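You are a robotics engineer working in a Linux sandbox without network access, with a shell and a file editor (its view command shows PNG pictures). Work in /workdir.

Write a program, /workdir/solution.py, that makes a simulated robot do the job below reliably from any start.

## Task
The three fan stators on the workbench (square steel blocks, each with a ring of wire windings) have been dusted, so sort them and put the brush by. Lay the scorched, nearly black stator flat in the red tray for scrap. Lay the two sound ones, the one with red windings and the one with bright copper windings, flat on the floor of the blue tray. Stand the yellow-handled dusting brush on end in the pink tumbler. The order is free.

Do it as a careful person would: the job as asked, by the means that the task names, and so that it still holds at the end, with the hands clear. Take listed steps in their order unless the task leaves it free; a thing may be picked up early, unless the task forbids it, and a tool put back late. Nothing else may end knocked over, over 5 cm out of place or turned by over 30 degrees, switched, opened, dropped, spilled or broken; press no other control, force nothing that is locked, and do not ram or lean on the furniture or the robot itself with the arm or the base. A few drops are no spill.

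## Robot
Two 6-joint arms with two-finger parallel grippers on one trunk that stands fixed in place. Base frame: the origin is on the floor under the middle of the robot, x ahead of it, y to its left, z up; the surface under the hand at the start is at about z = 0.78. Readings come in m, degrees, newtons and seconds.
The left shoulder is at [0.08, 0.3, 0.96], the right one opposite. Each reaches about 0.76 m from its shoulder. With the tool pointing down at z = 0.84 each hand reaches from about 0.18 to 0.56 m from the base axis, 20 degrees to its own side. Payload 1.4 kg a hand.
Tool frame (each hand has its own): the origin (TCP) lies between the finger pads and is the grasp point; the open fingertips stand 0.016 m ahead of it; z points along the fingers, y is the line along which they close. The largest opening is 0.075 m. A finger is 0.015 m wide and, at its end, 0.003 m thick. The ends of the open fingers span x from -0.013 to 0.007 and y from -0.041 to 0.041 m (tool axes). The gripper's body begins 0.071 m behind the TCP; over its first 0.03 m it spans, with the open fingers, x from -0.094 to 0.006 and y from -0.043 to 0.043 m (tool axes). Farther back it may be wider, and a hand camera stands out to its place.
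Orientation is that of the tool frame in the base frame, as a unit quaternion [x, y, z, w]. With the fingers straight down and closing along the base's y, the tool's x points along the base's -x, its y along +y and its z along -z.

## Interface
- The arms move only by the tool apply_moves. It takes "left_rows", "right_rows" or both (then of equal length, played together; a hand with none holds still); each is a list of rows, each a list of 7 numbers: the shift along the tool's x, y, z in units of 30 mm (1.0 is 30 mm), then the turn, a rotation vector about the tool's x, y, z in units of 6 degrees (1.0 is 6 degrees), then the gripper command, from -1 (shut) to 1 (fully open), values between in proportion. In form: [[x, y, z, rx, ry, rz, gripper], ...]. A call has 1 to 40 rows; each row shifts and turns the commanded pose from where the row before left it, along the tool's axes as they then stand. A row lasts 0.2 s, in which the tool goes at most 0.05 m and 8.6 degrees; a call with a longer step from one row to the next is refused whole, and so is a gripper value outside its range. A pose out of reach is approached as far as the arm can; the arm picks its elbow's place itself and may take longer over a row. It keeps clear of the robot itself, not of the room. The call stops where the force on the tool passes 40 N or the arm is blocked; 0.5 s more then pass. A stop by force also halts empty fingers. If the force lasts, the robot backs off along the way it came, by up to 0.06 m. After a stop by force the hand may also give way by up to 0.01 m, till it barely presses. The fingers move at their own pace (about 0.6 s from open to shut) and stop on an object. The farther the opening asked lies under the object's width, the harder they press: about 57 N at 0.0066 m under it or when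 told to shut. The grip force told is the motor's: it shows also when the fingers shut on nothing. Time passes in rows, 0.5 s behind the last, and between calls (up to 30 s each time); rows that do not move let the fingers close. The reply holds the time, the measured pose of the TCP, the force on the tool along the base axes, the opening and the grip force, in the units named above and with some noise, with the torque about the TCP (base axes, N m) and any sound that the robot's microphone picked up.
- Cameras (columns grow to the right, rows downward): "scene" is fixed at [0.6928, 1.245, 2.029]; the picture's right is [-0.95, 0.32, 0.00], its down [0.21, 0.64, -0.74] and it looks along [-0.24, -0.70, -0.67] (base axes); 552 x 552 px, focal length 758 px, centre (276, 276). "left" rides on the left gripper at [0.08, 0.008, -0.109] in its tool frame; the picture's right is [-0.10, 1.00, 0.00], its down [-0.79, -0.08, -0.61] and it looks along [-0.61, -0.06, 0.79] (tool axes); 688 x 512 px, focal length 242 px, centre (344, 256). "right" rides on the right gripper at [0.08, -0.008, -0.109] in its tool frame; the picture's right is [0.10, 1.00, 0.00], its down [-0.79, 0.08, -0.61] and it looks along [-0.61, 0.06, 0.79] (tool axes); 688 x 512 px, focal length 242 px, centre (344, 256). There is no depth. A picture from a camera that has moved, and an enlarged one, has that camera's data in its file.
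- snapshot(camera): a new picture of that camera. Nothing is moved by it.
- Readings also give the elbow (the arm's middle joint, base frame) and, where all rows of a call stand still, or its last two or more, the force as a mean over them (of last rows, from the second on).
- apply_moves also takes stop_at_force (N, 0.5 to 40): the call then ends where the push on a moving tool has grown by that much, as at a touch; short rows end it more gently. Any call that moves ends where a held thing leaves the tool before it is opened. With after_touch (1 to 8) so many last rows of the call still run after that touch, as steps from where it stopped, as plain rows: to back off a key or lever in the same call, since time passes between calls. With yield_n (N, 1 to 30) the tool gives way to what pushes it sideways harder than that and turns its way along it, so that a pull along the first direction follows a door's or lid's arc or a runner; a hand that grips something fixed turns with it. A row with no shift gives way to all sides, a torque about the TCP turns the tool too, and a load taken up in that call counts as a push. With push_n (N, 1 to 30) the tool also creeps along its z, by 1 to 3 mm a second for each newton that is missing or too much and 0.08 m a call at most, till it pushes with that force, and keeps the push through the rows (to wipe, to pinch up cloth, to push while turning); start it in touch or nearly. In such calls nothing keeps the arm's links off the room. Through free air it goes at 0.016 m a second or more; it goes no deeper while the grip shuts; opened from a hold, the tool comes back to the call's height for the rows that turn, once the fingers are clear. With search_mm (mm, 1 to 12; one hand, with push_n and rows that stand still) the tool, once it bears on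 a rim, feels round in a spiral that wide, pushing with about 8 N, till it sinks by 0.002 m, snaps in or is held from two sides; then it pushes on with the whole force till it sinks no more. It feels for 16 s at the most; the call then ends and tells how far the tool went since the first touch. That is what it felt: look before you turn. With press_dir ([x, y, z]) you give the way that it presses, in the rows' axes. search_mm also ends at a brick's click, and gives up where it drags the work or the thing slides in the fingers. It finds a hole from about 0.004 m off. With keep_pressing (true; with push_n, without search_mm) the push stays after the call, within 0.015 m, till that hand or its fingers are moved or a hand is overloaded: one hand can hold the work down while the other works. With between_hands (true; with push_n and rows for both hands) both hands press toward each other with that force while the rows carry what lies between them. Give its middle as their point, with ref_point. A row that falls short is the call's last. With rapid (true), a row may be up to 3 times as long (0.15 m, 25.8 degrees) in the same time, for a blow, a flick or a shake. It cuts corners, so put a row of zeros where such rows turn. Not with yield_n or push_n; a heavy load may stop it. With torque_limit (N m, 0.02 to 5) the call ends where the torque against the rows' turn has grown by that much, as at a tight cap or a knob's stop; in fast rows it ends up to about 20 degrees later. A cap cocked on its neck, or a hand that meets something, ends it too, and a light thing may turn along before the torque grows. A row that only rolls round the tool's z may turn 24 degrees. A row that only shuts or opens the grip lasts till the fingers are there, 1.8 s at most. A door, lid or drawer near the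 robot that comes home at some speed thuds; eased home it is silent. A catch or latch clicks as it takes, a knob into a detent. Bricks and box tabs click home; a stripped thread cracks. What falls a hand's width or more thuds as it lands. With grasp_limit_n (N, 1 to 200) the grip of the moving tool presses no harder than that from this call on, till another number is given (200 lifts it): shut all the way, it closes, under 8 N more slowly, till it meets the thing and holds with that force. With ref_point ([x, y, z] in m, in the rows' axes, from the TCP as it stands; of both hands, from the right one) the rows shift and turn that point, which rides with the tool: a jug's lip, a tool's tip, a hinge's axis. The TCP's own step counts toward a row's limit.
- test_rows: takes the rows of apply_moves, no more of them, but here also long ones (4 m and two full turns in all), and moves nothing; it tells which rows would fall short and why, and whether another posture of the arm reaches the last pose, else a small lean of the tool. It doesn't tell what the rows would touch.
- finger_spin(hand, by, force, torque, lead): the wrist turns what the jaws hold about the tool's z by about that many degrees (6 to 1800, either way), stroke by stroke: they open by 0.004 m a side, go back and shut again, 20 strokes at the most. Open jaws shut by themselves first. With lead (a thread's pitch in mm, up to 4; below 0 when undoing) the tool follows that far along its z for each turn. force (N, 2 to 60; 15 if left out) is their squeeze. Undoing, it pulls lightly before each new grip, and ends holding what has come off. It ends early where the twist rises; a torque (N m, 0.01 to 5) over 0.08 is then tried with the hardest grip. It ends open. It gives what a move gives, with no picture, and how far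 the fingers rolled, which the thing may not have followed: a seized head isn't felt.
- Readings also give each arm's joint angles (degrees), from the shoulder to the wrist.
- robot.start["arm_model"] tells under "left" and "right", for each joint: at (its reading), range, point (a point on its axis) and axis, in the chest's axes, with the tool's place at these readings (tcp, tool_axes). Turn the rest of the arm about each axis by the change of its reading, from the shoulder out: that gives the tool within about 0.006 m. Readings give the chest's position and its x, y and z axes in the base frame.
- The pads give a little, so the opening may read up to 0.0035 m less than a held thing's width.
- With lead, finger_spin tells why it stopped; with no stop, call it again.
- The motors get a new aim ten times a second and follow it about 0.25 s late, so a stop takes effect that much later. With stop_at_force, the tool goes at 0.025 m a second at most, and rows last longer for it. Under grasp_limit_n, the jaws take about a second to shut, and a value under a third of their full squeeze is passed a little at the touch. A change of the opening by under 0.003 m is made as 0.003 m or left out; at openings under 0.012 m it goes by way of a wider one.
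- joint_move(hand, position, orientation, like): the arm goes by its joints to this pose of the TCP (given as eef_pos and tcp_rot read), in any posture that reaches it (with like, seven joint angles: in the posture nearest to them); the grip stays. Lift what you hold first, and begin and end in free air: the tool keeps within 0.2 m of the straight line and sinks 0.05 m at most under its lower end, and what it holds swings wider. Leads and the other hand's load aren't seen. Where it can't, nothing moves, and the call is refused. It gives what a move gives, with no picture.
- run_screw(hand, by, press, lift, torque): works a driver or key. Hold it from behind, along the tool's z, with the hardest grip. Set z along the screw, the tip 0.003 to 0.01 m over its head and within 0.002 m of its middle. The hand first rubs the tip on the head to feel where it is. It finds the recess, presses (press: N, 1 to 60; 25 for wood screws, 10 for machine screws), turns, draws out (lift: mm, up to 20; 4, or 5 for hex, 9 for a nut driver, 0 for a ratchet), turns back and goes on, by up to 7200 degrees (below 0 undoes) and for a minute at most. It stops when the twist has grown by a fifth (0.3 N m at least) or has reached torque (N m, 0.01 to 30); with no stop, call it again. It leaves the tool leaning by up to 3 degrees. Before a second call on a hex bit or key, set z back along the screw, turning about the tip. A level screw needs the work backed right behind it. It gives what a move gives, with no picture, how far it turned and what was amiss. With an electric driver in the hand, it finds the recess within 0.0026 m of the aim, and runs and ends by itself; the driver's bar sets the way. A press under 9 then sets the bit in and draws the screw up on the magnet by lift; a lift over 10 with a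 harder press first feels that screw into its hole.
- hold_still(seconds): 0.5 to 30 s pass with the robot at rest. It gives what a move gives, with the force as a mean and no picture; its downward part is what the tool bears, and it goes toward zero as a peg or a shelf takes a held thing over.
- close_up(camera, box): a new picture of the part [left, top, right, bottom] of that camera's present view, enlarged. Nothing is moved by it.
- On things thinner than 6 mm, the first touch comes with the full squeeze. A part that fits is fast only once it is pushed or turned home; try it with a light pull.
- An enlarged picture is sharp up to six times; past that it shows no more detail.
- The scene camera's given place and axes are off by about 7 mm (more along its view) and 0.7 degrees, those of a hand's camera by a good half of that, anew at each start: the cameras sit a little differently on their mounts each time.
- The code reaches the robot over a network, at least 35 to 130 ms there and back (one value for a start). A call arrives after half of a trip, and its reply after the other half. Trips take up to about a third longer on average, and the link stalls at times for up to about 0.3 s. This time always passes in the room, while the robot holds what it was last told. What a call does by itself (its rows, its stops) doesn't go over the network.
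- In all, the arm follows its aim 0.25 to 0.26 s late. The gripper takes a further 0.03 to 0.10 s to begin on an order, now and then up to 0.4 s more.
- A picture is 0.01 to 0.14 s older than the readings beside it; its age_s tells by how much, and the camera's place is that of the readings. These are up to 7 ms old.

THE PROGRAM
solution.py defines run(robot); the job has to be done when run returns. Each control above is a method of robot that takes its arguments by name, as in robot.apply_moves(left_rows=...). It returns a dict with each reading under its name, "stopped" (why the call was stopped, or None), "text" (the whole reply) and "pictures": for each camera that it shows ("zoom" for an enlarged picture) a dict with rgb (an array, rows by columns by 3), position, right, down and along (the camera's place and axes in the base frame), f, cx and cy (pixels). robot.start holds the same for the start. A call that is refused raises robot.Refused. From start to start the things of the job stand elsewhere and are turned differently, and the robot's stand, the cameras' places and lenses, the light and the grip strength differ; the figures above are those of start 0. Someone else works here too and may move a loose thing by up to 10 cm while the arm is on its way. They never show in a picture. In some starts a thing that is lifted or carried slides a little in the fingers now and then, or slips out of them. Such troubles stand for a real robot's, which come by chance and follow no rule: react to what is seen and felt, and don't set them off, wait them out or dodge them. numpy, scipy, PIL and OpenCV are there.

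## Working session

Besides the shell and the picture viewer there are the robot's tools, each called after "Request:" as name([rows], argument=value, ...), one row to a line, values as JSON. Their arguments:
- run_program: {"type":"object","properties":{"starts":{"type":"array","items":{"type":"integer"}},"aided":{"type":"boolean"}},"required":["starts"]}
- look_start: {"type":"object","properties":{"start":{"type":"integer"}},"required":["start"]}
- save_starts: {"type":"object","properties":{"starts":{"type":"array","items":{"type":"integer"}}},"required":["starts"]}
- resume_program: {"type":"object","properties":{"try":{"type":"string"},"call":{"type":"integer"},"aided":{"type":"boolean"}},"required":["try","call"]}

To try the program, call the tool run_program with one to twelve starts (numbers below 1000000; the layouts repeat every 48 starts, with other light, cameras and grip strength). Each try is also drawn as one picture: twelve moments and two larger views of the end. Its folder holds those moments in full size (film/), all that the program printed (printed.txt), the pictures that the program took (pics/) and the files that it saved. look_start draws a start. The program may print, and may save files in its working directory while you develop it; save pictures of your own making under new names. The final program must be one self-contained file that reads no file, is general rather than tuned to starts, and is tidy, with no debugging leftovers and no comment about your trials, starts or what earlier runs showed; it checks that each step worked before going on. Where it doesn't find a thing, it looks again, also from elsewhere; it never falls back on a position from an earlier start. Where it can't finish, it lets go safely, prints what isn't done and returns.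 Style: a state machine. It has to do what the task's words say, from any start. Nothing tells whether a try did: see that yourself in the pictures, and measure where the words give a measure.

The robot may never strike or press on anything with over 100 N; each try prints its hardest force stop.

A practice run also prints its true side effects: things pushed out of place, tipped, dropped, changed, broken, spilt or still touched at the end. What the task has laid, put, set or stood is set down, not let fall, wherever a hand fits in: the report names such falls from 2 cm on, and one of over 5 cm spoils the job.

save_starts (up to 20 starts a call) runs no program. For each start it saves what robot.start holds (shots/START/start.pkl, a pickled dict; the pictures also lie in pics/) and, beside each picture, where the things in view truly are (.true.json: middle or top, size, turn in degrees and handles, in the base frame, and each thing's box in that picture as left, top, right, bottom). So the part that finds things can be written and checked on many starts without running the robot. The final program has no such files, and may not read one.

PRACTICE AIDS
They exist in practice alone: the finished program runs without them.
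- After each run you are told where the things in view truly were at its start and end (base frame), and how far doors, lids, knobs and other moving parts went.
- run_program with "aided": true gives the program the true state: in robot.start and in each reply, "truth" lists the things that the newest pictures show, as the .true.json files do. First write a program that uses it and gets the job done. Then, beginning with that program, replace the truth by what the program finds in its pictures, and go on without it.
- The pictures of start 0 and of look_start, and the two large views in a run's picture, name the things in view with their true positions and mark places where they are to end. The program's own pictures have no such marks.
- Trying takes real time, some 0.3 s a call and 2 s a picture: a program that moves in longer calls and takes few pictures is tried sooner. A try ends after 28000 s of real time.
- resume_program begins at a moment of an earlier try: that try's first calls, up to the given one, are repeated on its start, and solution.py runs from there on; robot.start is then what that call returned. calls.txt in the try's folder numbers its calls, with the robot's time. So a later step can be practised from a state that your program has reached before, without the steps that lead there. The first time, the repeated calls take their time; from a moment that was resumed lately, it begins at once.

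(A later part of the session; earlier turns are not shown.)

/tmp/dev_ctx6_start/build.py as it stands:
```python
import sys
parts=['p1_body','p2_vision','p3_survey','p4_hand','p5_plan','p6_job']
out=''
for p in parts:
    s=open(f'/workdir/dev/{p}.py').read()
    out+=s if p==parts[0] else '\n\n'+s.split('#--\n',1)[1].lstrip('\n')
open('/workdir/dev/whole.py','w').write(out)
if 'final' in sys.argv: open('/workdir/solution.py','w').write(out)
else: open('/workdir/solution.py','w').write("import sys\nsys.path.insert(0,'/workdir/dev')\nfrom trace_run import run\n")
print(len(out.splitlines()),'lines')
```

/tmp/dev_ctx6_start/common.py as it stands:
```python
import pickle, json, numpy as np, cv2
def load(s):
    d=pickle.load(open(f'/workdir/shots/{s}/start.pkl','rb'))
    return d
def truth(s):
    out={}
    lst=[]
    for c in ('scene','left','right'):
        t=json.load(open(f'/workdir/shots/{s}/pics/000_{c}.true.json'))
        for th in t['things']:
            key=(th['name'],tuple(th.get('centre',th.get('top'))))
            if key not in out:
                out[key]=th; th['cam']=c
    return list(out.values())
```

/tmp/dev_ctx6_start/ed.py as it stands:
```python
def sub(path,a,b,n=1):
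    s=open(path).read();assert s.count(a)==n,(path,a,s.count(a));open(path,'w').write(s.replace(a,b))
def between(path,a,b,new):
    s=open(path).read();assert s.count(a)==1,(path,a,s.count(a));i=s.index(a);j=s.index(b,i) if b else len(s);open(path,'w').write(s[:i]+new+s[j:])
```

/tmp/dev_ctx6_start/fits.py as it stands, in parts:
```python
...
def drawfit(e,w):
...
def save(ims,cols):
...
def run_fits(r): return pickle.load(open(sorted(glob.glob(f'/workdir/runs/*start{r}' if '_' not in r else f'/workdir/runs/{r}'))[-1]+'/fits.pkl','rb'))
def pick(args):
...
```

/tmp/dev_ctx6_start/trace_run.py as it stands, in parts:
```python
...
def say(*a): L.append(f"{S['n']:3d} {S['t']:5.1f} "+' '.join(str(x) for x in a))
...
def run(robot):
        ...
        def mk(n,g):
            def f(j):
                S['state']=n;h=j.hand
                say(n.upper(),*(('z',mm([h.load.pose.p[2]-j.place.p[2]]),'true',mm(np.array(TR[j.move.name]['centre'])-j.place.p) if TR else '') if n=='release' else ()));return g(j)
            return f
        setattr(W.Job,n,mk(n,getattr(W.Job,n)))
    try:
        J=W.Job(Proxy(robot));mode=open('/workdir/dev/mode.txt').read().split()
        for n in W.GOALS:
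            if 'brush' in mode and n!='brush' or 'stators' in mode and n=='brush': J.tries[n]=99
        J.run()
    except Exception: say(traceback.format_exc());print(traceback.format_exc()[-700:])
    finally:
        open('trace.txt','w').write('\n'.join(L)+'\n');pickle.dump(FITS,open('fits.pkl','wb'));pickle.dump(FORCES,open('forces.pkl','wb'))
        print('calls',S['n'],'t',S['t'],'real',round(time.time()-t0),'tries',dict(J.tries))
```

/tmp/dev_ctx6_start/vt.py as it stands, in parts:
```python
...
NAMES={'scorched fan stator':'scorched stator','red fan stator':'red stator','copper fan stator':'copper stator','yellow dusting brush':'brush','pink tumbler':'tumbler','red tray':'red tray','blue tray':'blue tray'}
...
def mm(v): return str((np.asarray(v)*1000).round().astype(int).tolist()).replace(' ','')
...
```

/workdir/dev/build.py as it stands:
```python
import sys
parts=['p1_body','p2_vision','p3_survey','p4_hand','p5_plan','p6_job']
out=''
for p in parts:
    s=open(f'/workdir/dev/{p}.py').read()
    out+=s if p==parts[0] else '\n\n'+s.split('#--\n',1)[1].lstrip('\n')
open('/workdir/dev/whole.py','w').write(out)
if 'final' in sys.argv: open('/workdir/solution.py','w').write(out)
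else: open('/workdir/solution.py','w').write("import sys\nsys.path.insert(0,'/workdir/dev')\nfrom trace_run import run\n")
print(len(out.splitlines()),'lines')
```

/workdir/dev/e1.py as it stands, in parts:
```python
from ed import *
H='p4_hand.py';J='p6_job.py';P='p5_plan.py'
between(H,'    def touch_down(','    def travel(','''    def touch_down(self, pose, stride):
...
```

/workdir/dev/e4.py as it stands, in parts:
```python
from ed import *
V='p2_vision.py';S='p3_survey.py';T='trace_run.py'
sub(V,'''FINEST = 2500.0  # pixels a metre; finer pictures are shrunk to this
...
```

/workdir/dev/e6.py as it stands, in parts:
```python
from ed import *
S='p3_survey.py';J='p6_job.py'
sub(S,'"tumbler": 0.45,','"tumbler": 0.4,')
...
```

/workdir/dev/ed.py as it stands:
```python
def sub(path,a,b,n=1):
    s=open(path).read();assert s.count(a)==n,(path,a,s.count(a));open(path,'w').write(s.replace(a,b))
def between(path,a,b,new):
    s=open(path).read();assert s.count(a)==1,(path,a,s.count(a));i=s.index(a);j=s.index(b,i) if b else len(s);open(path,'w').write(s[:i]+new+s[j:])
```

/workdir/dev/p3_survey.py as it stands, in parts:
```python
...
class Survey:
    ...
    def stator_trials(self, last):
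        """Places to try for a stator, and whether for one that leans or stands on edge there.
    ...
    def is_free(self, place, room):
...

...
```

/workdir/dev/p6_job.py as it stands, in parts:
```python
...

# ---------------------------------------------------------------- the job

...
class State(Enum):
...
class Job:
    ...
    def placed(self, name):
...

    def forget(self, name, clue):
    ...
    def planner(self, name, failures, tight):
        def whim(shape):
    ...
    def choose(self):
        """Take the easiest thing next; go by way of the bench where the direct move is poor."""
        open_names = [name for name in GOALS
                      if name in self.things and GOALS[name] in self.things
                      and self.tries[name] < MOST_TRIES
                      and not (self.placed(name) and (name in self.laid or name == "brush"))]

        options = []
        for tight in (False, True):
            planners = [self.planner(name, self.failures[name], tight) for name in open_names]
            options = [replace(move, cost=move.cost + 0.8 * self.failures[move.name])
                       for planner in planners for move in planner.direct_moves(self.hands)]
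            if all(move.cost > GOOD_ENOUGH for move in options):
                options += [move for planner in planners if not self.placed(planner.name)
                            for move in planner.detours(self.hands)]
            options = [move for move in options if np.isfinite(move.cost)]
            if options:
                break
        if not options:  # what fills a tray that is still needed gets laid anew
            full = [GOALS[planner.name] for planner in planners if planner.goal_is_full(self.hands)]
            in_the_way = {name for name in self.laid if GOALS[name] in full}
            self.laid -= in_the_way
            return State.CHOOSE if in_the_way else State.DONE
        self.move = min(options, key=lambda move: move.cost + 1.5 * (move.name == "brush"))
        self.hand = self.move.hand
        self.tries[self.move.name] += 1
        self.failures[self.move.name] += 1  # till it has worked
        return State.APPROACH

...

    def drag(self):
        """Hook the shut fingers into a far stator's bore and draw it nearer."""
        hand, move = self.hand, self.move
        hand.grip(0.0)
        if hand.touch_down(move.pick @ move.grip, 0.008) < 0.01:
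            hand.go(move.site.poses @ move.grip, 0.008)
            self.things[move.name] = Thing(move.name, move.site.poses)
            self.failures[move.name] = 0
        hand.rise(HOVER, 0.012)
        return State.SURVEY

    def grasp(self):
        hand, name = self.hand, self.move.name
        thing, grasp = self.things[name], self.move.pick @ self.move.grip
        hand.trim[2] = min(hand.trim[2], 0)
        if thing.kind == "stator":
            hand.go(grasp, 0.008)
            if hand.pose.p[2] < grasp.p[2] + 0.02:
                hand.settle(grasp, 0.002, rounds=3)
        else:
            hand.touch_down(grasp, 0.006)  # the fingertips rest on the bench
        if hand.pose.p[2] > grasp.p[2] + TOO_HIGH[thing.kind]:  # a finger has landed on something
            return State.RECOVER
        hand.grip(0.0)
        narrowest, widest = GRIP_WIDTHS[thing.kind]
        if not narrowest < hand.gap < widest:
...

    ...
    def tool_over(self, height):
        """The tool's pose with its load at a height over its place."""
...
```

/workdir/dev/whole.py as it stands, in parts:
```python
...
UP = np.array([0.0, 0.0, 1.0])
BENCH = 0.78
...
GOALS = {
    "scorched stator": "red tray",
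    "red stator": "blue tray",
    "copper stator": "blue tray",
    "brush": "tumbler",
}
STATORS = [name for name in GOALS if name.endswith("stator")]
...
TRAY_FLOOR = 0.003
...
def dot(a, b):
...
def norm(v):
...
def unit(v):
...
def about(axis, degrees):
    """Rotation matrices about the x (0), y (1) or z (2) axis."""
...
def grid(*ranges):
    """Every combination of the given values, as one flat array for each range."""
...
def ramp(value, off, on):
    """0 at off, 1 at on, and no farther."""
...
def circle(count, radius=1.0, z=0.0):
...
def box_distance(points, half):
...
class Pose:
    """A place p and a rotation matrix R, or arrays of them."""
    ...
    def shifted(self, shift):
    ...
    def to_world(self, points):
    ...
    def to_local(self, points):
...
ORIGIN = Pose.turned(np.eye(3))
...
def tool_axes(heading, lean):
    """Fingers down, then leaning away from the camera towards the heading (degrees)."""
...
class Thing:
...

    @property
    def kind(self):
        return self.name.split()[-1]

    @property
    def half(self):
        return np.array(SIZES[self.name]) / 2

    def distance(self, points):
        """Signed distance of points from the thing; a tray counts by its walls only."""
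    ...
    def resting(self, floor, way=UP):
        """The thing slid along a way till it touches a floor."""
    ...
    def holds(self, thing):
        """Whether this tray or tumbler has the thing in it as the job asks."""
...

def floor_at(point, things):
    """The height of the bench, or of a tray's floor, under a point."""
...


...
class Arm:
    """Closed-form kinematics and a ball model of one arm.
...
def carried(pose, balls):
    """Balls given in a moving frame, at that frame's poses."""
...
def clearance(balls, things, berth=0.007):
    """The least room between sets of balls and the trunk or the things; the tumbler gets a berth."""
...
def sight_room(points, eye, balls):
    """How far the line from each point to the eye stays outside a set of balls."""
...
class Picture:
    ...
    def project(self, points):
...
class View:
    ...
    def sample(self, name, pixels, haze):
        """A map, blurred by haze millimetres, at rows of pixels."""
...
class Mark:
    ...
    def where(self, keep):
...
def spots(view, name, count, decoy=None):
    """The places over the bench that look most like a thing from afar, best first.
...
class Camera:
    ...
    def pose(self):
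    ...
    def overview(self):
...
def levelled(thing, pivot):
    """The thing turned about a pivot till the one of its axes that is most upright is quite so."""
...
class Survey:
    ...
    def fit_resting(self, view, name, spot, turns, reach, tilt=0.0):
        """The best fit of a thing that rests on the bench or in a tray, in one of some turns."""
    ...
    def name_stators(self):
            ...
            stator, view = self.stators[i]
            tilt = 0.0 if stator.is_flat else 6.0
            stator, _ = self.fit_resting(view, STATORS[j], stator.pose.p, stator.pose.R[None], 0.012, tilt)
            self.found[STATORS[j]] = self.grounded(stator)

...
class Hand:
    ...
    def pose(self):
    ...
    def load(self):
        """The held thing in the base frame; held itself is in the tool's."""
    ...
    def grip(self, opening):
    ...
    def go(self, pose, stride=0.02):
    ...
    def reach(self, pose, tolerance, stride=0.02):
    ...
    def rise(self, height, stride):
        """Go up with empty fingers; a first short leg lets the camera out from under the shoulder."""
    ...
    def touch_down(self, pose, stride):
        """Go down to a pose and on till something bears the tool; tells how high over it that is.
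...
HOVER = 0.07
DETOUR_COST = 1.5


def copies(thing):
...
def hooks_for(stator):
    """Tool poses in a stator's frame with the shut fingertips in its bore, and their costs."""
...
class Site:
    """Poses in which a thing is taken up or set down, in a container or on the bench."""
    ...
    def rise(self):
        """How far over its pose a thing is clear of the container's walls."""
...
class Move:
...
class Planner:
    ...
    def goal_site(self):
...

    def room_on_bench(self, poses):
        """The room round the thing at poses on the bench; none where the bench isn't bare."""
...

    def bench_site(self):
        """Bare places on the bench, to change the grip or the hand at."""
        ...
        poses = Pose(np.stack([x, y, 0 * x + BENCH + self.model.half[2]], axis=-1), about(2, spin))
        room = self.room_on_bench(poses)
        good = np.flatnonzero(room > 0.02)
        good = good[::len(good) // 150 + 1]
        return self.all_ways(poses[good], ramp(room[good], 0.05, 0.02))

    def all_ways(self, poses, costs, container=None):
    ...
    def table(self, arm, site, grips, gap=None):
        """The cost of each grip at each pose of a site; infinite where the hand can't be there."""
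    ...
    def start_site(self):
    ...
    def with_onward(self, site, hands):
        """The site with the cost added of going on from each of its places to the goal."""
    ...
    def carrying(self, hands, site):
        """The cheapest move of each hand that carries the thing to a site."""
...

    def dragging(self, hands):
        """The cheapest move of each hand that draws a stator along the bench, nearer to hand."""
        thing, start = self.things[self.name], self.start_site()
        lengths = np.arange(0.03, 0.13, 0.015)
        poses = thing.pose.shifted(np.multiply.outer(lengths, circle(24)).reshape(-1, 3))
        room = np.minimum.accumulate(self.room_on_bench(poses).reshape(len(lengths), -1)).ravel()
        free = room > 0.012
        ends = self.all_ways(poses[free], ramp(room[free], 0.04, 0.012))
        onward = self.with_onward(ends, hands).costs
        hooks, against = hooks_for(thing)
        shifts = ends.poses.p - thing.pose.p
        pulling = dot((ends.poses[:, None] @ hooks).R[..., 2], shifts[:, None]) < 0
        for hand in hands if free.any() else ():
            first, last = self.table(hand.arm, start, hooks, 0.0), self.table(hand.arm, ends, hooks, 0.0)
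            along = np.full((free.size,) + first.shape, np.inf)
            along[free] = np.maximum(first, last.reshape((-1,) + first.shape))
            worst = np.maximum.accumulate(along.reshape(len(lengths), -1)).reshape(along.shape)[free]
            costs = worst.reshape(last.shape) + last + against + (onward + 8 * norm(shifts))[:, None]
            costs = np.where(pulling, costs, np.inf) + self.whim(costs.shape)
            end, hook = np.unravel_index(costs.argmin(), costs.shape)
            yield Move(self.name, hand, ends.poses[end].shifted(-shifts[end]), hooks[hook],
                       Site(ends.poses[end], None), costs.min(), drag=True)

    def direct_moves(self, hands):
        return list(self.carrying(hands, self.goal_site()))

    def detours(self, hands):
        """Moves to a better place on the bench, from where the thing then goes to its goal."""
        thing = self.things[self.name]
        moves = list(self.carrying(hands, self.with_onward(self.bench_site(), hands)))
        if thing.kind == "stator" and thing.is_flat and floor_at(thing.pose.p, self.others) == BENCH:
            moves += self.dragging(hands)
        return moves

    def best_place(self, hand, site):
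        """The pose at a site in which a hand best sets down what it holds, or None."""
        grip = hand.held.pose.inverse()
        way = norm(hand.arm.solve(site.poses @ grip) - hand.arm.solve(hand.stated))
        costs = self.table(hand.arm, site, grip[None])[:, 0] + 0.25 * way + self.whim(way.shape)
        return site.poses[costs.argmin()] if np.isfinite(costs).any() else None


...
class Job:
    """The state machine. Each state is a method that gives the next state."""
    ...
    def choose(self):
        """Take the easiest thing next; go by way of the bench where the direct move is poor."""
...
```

View /workdir/view/a.png

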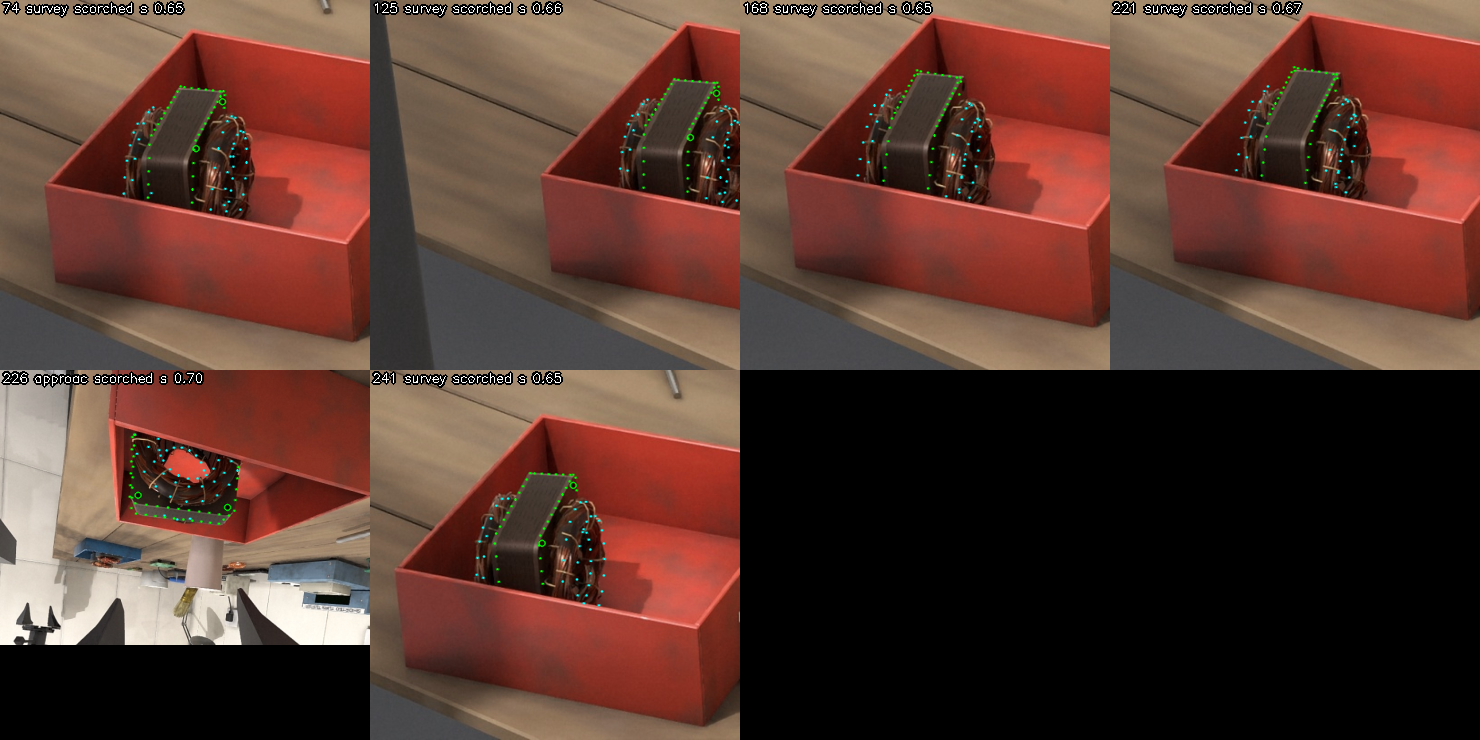

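```bash
cd /workdir/dev; cp whole.py /workdir/dev/whole_before_tipping.py.txt; python3 - <<'E'
from ed import *
sub('p3_survey.py','''            tilt = 0.0 if stator.is_flat else 6.0
            stator, _ = self.fit_resting(view, STATORS[j], stator.pose.p, stator.pose.R[None], 0.012, tilt)
''','''            pose, tilt = levelled(stator, stator.pose.p).pose, 0.0 if stator.is_flat else 4.0
            stator, _ = self.fit_resting(view, STATORS[j], pose.p, pose.R[None], 0.012, tilt)
''')
sub('p1_body.py','''    @property
    def foot(self):''','''    @property
    def on_edge(self):
        return abs(self.pose.R[2, 2]) < 0.35

    @property
    def foot(self):''')
sub('p5_plan.py','''DETOUR_COST = 1.5
''','''DETOUR_COST = 1.5
TIPPING_COST = 4.0
''')
between('p5_plan.py','    def room_on_bench','    def bench_site','''    def room_at(self, poses):
        """The room round the thing at poses on the bench or in its tray; none where these aren't bare."""
        balls = carried(poses, self.model.balls())
        ground = (balls[..., None, :3] * [1, 1, 0] + circle(4, 0.02, BENCH)).reshape(len(balls), -1, 3)
        bare = self.overview.sample("wood", self.overview.picture.project(ground), 5.0) > 0.6
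        if self.name in self.things:
            itself = np.append(self.things[self.name].pose.p, norm(self.model.half) + 0.008)
            bare |= sight_room(ground, self.overview.eye, itself[None]) < 0
        in_tray = floor_at(poses.p, self.others) > BENCH
        return np.where(bare.all(axis=1) | in_tray, clearance(balls, self.others), 0)

''')
sub('p5_plan.py','''        room = self.room_on_bench(poses)
        good = np.flatnonzero(room > 0.02)
''','''        room = self.room_at(poses)
        good = np.flatnonzero((room > 0.02) & (floor_at(poses.p, self.others) == BENCH))
''')
between('p1_body.py','def floor_at','# ------','''def floor_at(points, things):
    """The height of the bench, or of a tray's floor, under points."""
    in_trays = [box_distance(thing.pose.to_local(points), thing.half[:2]) < 0
                for thing in things if thing.kind == "tray"]
    return BENCH + TRAY_FLOOR * np.any(in_trays, axis=0)


''')
between('p5_plan.py','    def dragging','    def best_place','''    def dragging(self, hands):
        """The cheapest move of each hand that draws a stator by its bore to where it can be gripped."""
        thing, start = self.things[self.name], self.start_site()
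        lengths = np.arange(0.015, 0.13, 0.015)
        poses = thing.pose.shifted(np.multiply.outer(lengths, circle(24)).reshape(-1, 3))
        room = self.room_at(poses).reshape(len(lengths), -1)
        passable = np.minimum.accumulate(room > np.minimum(0.3 * lengths, 0.012)[:, None])
        free = (passable & (room > 0.012)).ravel()
        ends = self.all_ways(poses[free], ramp(room.ravel()[free], 0.04, 0.012))
        onward = self.with_onward(ends, hands).costs
        hooks, against = hooks_for(thing)
        shifts = ends.poses.p - thing.pose.p
        pulling = dot((ends.poses[:, None] @ hooks).R[..., 2], shifts[:, None]) < 0
        for hand in hands if free.any() else ():
            first, last = self.table(hand.arm, start, hooks, 0.0), self.table(hand.arm, ends, hooks, 0.0)
            along = np.zeros((free.size,) + first.shape)
            along[free] = np.maximum(first, last.reshape((-1,) + first.shape))
            worst = np.maximum.accumulate(along.reshape(len(lengths), -1)).reshape(along.shape)[free]
            costs = worst.reshape(last.shape) + last + against + (onward + 8 * norm(shifts))[:, None]
            costs = np.where(pulling, costs, np.inf) + self.whim(costs.shape)
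            end, hook = np.unravel_index(costs.argmin(), costs.shape)
            yield Move(self.name, hand, ends.poses[end].shifted(-shifts[end]), hooks[hook],
                       Site(ends.poses[end], None), costs.min(), drag=True)

    def tipping(self, hands):
        """The cheapest move of each hand that tips a stator on edge over by its top, into the open."""
        thing, lengths = self.things[self.name], np.arange(0.01, 0.07, 0.01)
        ahead = unit(thing.pose.R[:, 2] * [1, 1, 0])
        way = max(ahead, -ahead, key=lambda way: self.room_at(thing.pose.shifted(np.outer(lengths, way))).sum())
        behind = thing.pose.p + (thing.half[0] - 0.01) * UP - (thing.half[2] + 0.009) * way
        stroke = Site(ORIGIN.shifted(behind + np.outer([0.0, 0.06], way)), np.zeros(2))
        axes = tool_axes(*grid(np.arange(0, 360, 30.0), [0.0, 15.0, 30.0]))
        pokes = Pose(-0.016 * axes[..., 2], axes)
        for hand in hands:
            costs = self.table(hand.arm, stroke, pokes, 0.0).max(axis=0) + np.abs(axes[..., 0] @ way)
            costs += TIPPING_COST + self.whim(costs.shape)
            yield Move(self.name, hand, stroke.poses[0], pokes[costs.argmin()],
                       Site(stroke.poses[1], None), costs.min(), drag=True)

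    def direct_moves(self, hands):
        return list(self.carrying(hands, self.goal_site()))

    def detours(self, hands):
        """Moves to a better place, from where the thing then goes to its goal."""
        thing, moves = self.things[self.name], []
        if not self.things[GOALS[self.name]].holds(thing):
            moves += self.carrying(hands, self.with_onward(self.bench_site(), hands))
        if thing.kind == "stator":
            moves += self.tipping(hands) if thing.on_edge else self.dragging(hands)
        return moves

''')
sub('p6_job.py','''                options += [move for planner in planners if not self.placed(planner.name)
                            for move in planner.detours(self.hands)]
''','''                options += [move for planner in planners for move in planner.detours(self.hands)]
''')
between('p6_job.py','    def drag(self)','    def grasp','''    def drag(self):
        """Set the shut fingers into a stator's bore, or behind its top if on edge, and move it along."""
        hand, move = self.hand, self.move
        thing, start = self.things[move.name], move.pick @ move.grip
        hand.grip(0.0)
        if hand.reach(start, 0.002, 0.008) if thing.on_edge else hand.touch_down(start, 0.008) < 0.01:
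            self.forget(move.name, thing.pose.p + move.site.poses.p - move.pick.p)
            hand.go(move.site.poses @ move.grip, 0.008)
            self.failures[move.name] = 0
        hand.rise(HOVER, 0.012)
        return State.SURVEY

''')
E
python3 build.py; sed -n 1,60p t26.py
```

```text
1932 lines
"""planner over all layouts, sequentially"""
from vt import *
from common import *
import whole as W
class H: pass
hands=[]
for n,s in(('L',1),('R',-1)):
    h=H();h.arm=W.Arm(s);h.name=n;hands.append(h)
class OV:
    def __init__(s,eye): s.eye=eye;s.picture=s
    def project(s,p): return p
    def sample(s,n,p,h): return np.ones(p.shape[:-1])
for s in ([int(a) for a in sys.argv[1:]] or range(48)):
    T={NAMES[t['name']]:W.Thing(NAMES[t['name']],W.Pose(np.array(t['centre'],float),about(2,float(t['yaw'])))) for t in truth(s) if t['name'] in NAMES and 'centre' in t}
    J=W.Job.__new__(W.Job);J.hands=hands;J.things=T;J.overview=OV(np.array(load(s)['pictures']['scene']['position']));J.tries=Counter();J.failures=Counter();J.laid=set();J.chance=np.random.default_rng(0)
    o=[];t0=time.time();hard=False
    while J.choose() is W.State.APPROACH:
        m=J.move;J.failures[m.name]=0
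        if m.drag: P=m.site.poses
        else:
            c=J.planner(m.name,0,True).table(m.hand.arm,m.site,m.grip[None])[:,0];P=m.site.poses[c.argmin()]
        T[m.name]=W.Thing(m.name,P);g=m.pick@m.grip
        if m.site.container: J.laid.add(m.name)
        if m.cost>2.5 or not m.site.container: o.append(f"{m.name[:3]}{m.hand.name}{m.cost:.1f}/{np.degrees(np.arcsin(-g.R[2,0])):.0f}"+('D'+mm((P.p-m.pick.p)[:2]) if m.drag else '' if m.site.container else 'S')+('down' if m.name=='brush' and m.grip.p[0]<0 else ''))
    left=[n for n in GOALS if not J.placed(n)]
    if o or left: print(s,' '.join(o),'LEFT '+str(left) if left else '',f'{time.time()-t0:.0f}s')
```

```bash
cd /workdir/dev; python3 - <<'E'
from ed import *
sub('p5_plan.py','lengths = np.arange(0.015, 0.13, 0.015)','lengths = np.arange(0.03, 0.13, 0.015)')
sub('p5_plan.py','np.minimum(0.3 * lengths, 0.012)','np.minimum(0.2 * lengths, 0.012)')
E
python3 build.py; cat > t60.py <<'E'
"""planner on fallen stators"""
from vt import *
from common import *
import whole as W
class H: pass
hands=[]
for n,s in(('L',1),('R',-1)):
    h=H();h.arm=W.Arm(s);h.name=n;hands.append(h)
class OV:
    def __init__(s,eye): s.eye=eye;s.picture=s
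    def project(s,p): return p
    def sample(s,n,p,h): return np.ones(p.shape[:-1])
rng=np.random.default_rng(int(sys.argv[1]));C=Counter()
for s in range(48):
  for case in('edge','flat','lean'):
    T={NAMES[t['name']]:W.Thing(NAMES[t['name']],W.Pose(np.array(t['centre'],float),about(2,float(t['yaw'])))) for t in truth(s) if t['name'] in NAMES and 'centre' in t}
    name=['scorched stator','red stator'][rng.integers(2)];tray=T[GOALS[name]]
    for _ in range(20000):
        tilt={'edge':90,'flat':0,'lean':rng.uniform(25,65)}[case];spin=rng.uniform(0,360) if case!='lean' else 90*rng.integers(4)+rng.uniform(-10,10)
        th=W.Thing(name,tray.pose@W.Pose(rng.uniform(-1,1,3)*tray.half*0.95,about(2,spin)@about(0,tilt))).resting(BENCH+0.003)
        r=W.clearance(W.carried(th.pose,th.balls()),[tray]);low=W.carried(th.pose,th.balls());low=low[low[:,2].argmin(),:3]
        if r>-0.001 and W.floor_at(low,[tray])>BENCH and tray.distance(th.pose.p)>0.015 and r<(0.002 if case=='lean' else 0.012):
            if case!='lean' or W.clearance(W.carried(th.pose.shifted(0.008*th.pose.R[:,2]),th.balls()),[tray])>0.003: break
    else: continue
    T[name]=th
    J=W.Job.__new__(W.Job);J.hands=hands;J.things=T;J.overview=OV(np.array(load(s)['pictures']['scene']['position']));J.tries=Counter({n:99 for n in GOALS if n!=name});J.failures=Counter();J.laid=set();J.chance=np.random.default_rng(0)
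    if J.choose() is W.State.APPROACH:
        m=J.move;k=('drag' if m.drag else 'direct' if m.site.container else 'bench',min(int(m.cost)//3*3,9))
    else: k=('NONE',0);print(s,case,name,mm(tray.pose.to_local(th.pose.p)),round(tilt),round(spin))
    C[(case,name[:3])+k]+=1
for k in sorted(C): print(k,C[k])
E
time python3 t60.py 0; time python3 t26.py | cut -c1-120
```

```text
1932 lines
('edge', 'red', 'drag', 3) 23
('edge', 'sco', 'bench', 3) 1
('edge', 'sco', 'drag', 3) 21
('edge', 'sco', 'drag', 6) 3
('flat', 'red', 'direct', 0) 21
('flat', 'red', 'drag', 3) 4
('flat', 'sco', 'direct', 0) 10
('flat', 'sco', 'direct', 3) 4
('flat', 'sco', 'drag', 3) 9
('lean', 'red', 'direct', 0) 18
('lean', 'red', 'direct', 3) 7
('lean', 'red', 'drag', 3) 1
('lean', 'sco', 'direct', 0) 7
('lean', 'sco', 'direct', 3) 4
('lean', 'sco', 'drag', 3) 7
('lean', 'sco', 'drag', 6) 4
7 bruL3.4/10  1s
8 copR3.6/50  1s
15 redR3.8/45D[-72,-19]  2s
20 copR3.4/45 bruR3.6/15  1s
21 bruR3.0/15  1s
23 bruL2.5/30S copR5.1/55D[-90,0]  3s
24 redR3.6/50  1s
27 copR3.7/45D[-104,-60]  2s
29 copR3.0/50  1s
32 bruR1.9/0S  1s
35 bruR2.8/15  1s
36 copL2.7/40S  2s
37 bruL1.9/5S copL4.7/50D[-26,-15] redR8.4/55D[-116,31]  8s
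38 bruR1.9/0S  2s
41 bruR2.3/25S copL3.9/45D[-104,-60]  4s
44 copR4.6/50D[-45,-78]  2s
45 copR3.0/35D[-42,-42]  2s
46 copL4.6/50D[-85,-85]  2s
real	1m17.007s
user	1m3.168s
sys	0m12.739s

real	1m16.618s
user	1m5.641s
sys	0m9.345s
```

Request:
resume_program(try="038_start265", call=38, aided=true)

```text
start 265: the program ran to its end; ended at 315 s after 236 calls; force stops 0; side effects: scorched fan stator was let fall 5 cm into its place; picture: runs/039_start265/film.png
truly, at the start (base frame, m): scorched fan stator middle [0.301, -0.039, 0.802], turned -34.0 degrees; red tray top [0.345, 0.186, 0.783], turned 15.0 degrees; red fan stator middle [0.515, -0.226, 0.799], turned 11.0 degrees; blue tray top [0.378, -0.376, 0.783], turned 87.0 degrees; copper fan stator middle [0.491, -0.109, 0.804], turned 47.0 degrees; yellow dusting brush middle [0.328, -0.11, 0.785], turned 0.0 degrees; pink tumbler middle [0.471, -0.005, 0.829], turned 70.0 degrees; blue tray middle [0.378, -0.376, 0.794], turned 87.0 degrees; red tray middle [0.345, 0.186, 0.805], turned 15.0 degrees; stator bolt middle [0.517, 0.3, 0.783], turned -130.0 degrees; fan rotor middle [0.567, 0.201, 0.796], turned -70.0 degrees; stator bolt middle [0.585, 0.333, 0.783], turned -60.0 degrees; fan regulator board middle [0.58, -0.425, 0.788], turned -86.0 degrees; fan capacitor middle [0.55, 0.49, 0.787], turned -30.0 degrees; hank of copper wire middle [0.715, -0.195, 0.786], turned -80.0 degrees; hank of burnt wire middle [0.745, -0.275, 0.786], turned -80.0 degrees
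truly, at the end (base frame, m): scorched fan stator middle [0.312, 0.201, 0.814], turned 26.0 degrees; red tray top [0.345, 0.184, 0.783], turned 15.0 degrees; red fan stator middle [0.384, -0.338, 0.802], turned -3.0 degrees; blue tray top [0.378, -0.376, 0.783], turned 87.0 degrees; copper fan stator middle [0.379, -0.421, 0.806], turned -2.0 degrees; yellow dusting brush middle [0.464, -0.022, 0.862], turned -112.0 degrees; pink tumbler middle [0.471, -0.005, 0.829], turned 70.0 degrees; blue tray middle [0.378, -0.376, 0.794], turned 87.0 degrees; green lacquer brush middle [0.594, -0.791, 0.785], turned 86.0 degrees
truly, parts that move: bench scale tare button slides from 0 (shut) to 2 (open) mm: -0 at the start, -0 to -0 on the way, -0 at the end; test key slides from 0 (shut) to 2 (open) mm: -0 at the start, -0 to -0 on the way, -0 at the end; tester power key slides from 0 (shut) to 2 (open) mm: -0 at the start, -0 to -0 on the way, -0 at the end
Not done: the scorched stator is not in the red tray
calls 232 t 310.7 real 158 tries {'red stator': 1, 'copper stator': 2, 'brush': 1}
```

```bash
cd /workdir/dev; python3 brief.py '039*'; head -12 /workdir/runs/039_start265/trace.txt | cut -c1-170; python3 - <<'E'
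from fits import *
F=[e for e in run_fits('265') if 'stator' in e['name'] and e['n']<60]
print(len(F));save([drawfit(e,250) for e in F[:24]],6)
E
```

```text
== 039_start265
 10found5s: 20found6l:redtr[53,11],blutr[2,47],copst[-9,14],brubr[7,-16] 30found5r:tumtu[-16,-2],blutr[13,0],redst[24,15],brubr[16,36] 38found2l: 42found0r: 48found0l:
49 red r 0.8 0  to blue | g599 sT[-7,-1,2] t1/-6 REL[6,-2,1] 89found6s: 95found4l:redtr[50,35],brubr[9,-22] 104found5r:tumtu[-14,0],blutr[14,1] 113found2l:tumtu[-10,14] 117found0r: 123found0l:
124 copper r 0.6 10  to blue | 132REC 142found6s:
142 copper r 1.5 10  to blue | g622 sT[-5,3,1] t2/-6 REL[5,-5,2] 182found6s:
182 brush r 2.6 -10 [39,0,12]  to tumbler | t2/-12 g252 197load[7,-1,0][0,0,0]gap0.0252 202load[7,-1,0][0,0,-1]gap0.0252 sT[3,6,-3] t-13/-24 REL[0,-3,-9] 232found6s:
  0  52.7 START
  2  60.1 SURVEY
  3  60.1   cal scene 0.71
 10  60.1   found scene tumtu[-2,2] redtr[-1,3] blutr[-3,-1] copst[-2,2] brubr[-1,1]
 10  60.1 SEARCH
 12  67.9   cal left 1.03
 20  67.9   found left tumtu[-1,0] redtr[53,11] blutr[2,47] copst[-9,14] redst[-1,-3] brubr[7,-16]
 23  79.8   cal right 1.05
 30  79.8   found right tumtu[-16,-2] blutr[13,0] redst[24,15] copst[-7,7] brubr[16,36]
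 38  90.0   found left tumtu[-5,7] redtr[1,3]
 42  97.7   found right 
 48 102.4   found left 
23
```

```bash
cd /workdir/dev; python3 - <<'E'
from ed import *
between('p3_survey.py','    def stator_trials','    def is_free','''    def stator_trials(self, last):
        """Places to try for a stator, and whether for one that leans or stands on edge there.

        First come their last places and where wire shows, then round the places where one is lost.
        """
        wire = spots(self.overview, STATORS[0], 12, self.found.get("red tray"))
        for tipped in (False, True):
            yield from ((spot, tipped) for spot in last + wire)
        for place in [place for place in last if self.is_free(place, 0.05)]:
            for step in circle(6, 0.055):
                yield from ((place + step, False), (place + step, True))

''')
E
python3 build.py; sed -n '/^124/,/^133/p' /workdir/runs/039_start265/trace.txt | cut -c1-170;  sed -n '/^146/,/^180/p' /workdir/runs/037_start265/trace.txt | cut -c1-170
```

```text
1927 lines
124 191.1 CHOOSE
124 191.1   move copper stator right cost 0.6 lean 10 grip [0,0,4]  to blue tray
124 191.1 APPROACH
126 197.4   settle True [1,0,-6][-1,0,0] trim [0,0,0][0,0,0]
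127 197.4   fit copper stator 0.63 d [7,5,1]
127 197.4   sight copper stator True err [-1,-7,-1][2,5,-3]
130 199.7   fit copper stator 0.57 d [2,1,2]
130 199.7   sight copper stator True err [-2,-7,-4][1,5,-5]
131 200.7   settle True [0,0,-2][0,0,-1] trim [4,2,8][0,-1,1]
131 200.7 GRASP
132 202.9 RECOVER
133 205.2 SURVEY
146 135.4   found scene redtr[0,4] blutr[-3,1] scost[0,5] redst[-1,1] copst[-1,2]
146 135.4 SEARCH
146 135.4 CHOOSE
146 135.4   move copper stator right cost 0.4 lean 10 grip [0,0,4]  to blue tray
146 135.4 APPROACH
148 143.6   settle True [0,3,-6][0,1,0] trim [0,0,0][0,0,0]
149 143.6   fit copper stator 0.63 d [6,5,1]
149 143.6   sight copper stator True err [0,-7,-1][1,5,-3]
152 145.9   fit copper stator 0.56 d [2,0,2]
152 145.9   sight copper stator True err [-2,-7,-3][1,5,-4]
153 146.9 GRASP
154 149.1 RECOVER
155 151.3 SURVEY
167 155.1   found scene redtr[0,3] blutr[-2,1] scost[0,5] redst[-1,1] copst[-2,2]
167 155.1 SEARCH
167 155.1 CHOOSE
167 155.1   move copper stator right cost 1.2 lean 10 grip [0,0,4]  to blue tray
167 155.1 APPROACH
170 163.5   fit copper stator 0.63 d [6,5,1]
170 163.5   sight copper stator True err [0,-7,-1][1,5,-3]
172 165.9   settle True [0,1,2][0,0,0] trim [0,1,4][0,-1,0]
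173 165.9   fit copper stator 0.57 d [2,0,3]
173 165.9   sight copper stator True err [-2,-7,-3][1,5,-4]
178 170.1 GRASP
179 172.3 RECOVER
180 174.5 SURVEY
```

```bash
cd /workdir/dev; python3 - <<'E'
from fits import *
F=[e for e in run_fits('039_start265') if e['state']=='approach' and 'copper' in e['name']]
for e in F: print(e['n'],(e['p']-e['truth']['centre']).round(3),e['R'][:,2].round(2),np.degrees(np.arctan2(e['R'][1,0],e['R'][0,0])).round()%90,e['truth']['yaw'],e['pose'][0].round(3))
save([drawfit(e,370) for e in F[:4]],4)
import pickle
for n,s,f,q in pickle.load(open('/workdir/runs/039_start265/forces.pkl','rb')):
    if 128<=n<=133 or 146<n<156: print(n,s,f,q)
E
sed -n '/^142/,/^156/p' /workdir/runs/039_start265/trace.txt | cut -c1-170
```

```text
127 [0.004 0.006 0.001] [-0.09  0.03  1.  ] 50.0 47.0 [ 0.411 -0.047  0.972]
130 [-0.001  0.002  0.002] [-0.   -0.01  1.  ] 48.0 47.0 [ 0.412 -0.046  0.929]
145 [0.004 0.007 0.001] [-0.08  0.02  1.  ] 50.0 47.0 [ 0.411 -0.045  0.971]
148 [-0.001  0.003  0.002] [-0.   -0.01  1.  ] 48.0 47.0 [ 0.413 -0.046  0.929]
128 approach [6.6, 3.2, 0.2] [24.4, 46.9, 0.0, 69.7, 56.0, 101.9, 64.3]
129 approach [0.9, -0.3, -1.1] [24.7, 46.1, 0.0, 70.4, 55.4, 102.6, 64.2]
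131 approach [2.0, 1.5, -1.6] [24.5, 45.8, 0.0, 69.7, 55.3, 102.0, 61.7]
132 grasp [5.2, 3.4, 10.1] [24.5, 46.0, 0.0, 72.3, 50.6, 102.0, 61.5]
133 recover [-5.1, -3.3, -2.3] [24.5, 44.2, 0.0, 63.4, 62.3, 102.1, 61.5]
147 approach [7.0, 3.5, 0.3] [24.5, 46.2, 0.0, 70.1, 55.4, 102.3, 63.7]
149 approach [2.4, 0.6, -1.4] [24.3, 46.0, 0.0, 69.0, 55.6, 101.7, 61.3]
150 approach [-4.5, -1.9, -1.4] [24.4, 45.9, 0.0, 69.4, 55.5, 101.8, 61.8]
151 grasp [0.4, 0.2, 1.2] [24.6, 47.4, 0.0, 73.8, 48.3, 101.8, 62.0]
152 grasp [-1.3, 0.3, 1.6] [24.3, 48.5, 0.0, 74.1, 48.5, 101.5, 62.5]
153 grasp [-4.8, -2.3, -0.1] [24.3, 48.7, 0.0, 73.8, 49.0, 101.5, 62.5]
154 lift [-0.1, -0.7, -7.5] [24.3, 48.0, 0.0, 65.9, 61.4, 101.5, 62.5]
155 lift [8.5, 4.9, -4.6] [24.4, 45.7, 0.0, 66.9, 58.1, 102.0, 62.8]
142 210.5   found scene tumtu[-2,2] redtr[-1,3] blutr[-3,0] redst[-2,1] copst[-3,2] brubr[-1,1]
142 210.5 SEARCH
142 210.5 CHOOSE
142 210.5   move copper stator right cost 1.5 lean 10 grip [0,0,4]  to blue tray
142 210.5 APPROACH
144 219.8   settle True [1,-1,-7][0,1,0] trim [0,0,0][0,0,0]
145 219.8   fit copper stator 0.64 d [7,5,1]
145 219.8   sight copper stator True err [-1,-6,-1][1,5,-4]
148 222.1   fit copper stator 0.55 d [2,1,3]
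148 222.1   sight copper stator True err [-2,-7,-4][1,5,-5]
150 223.9   settle True [0,-1,-2][0,0,-1] trim [2,3,6][1,-1,1]
150 223.9 GRASP
152 227.0   settle True [1,0,2][0,0,0] trim [-1,0,-8][0,1,0]
153 228.5   gap 0.0622
153 228.5 LIFT
155 231.5 CARRY
156 231.5   fit copper stator 0.61 d [3,-1,2]
```

View /workdir/view/a.png

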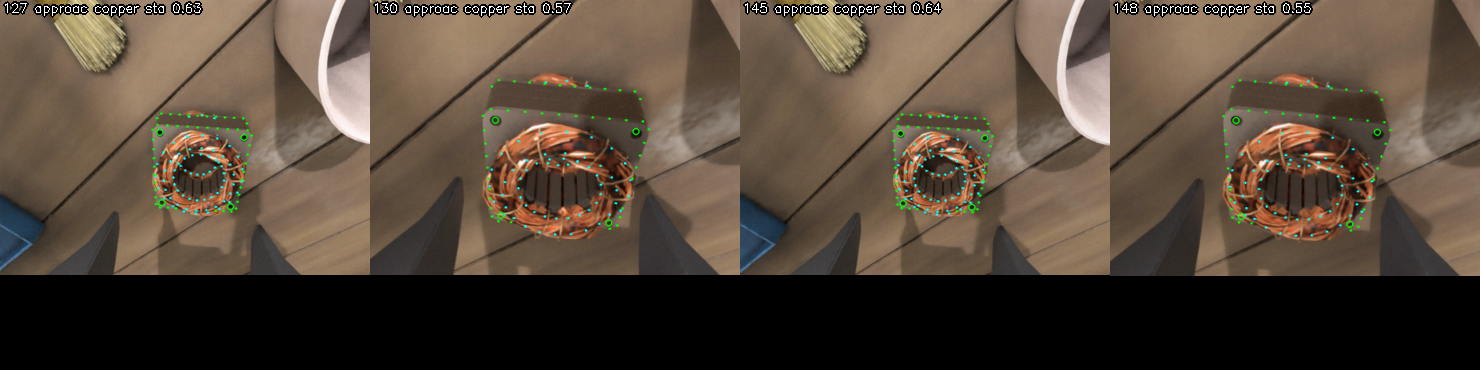

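```bash
cd /workdir/dev; python3 - <<'E'
from ed import *
sub('trace_run.py','''        for n in W.GOALS:
            if 'brush' in mode''','''        if 'drop' in mode:
            rng=np.random.default_rng(int(time.time()));done=set();plain=W.Job.set_down
            def dropping(j):
                if j.move.name in done or not j.move.site.container: return plain(j)
                done.add(j.move.name);h=j.hand;tray=j.move.site.container
                local=tray.pose.to_local(j.place.p);sg=np.where(np.abs(local[:2])>0.02,np.sign(local[:2]),rng.choice([-1,1],2))
                inside=np.array([rng.uniform(0.008,0.04),rng.uniform(0.025,0.045)])[::rng.choice([-1,1])]
                aim=tray.pose.to_world(np.append(sg*(tray.half[:2]-inside),0)[None])[0]
                say('  DROP',mm(inside));h.reach(j.tool_over(j.move.site.rise).shifted((aim-j.place.p)*[1,1,0]),0.004);h.grip(W.FULL_GAP);return W.State.RECOVER
            W.Job.set_down=dropping
        for n in W.GOALS:
            if 'brush' in mode''')
E
echo "stators drop" > mode.txt; python3 build.py
```

```text
1927 lines
```

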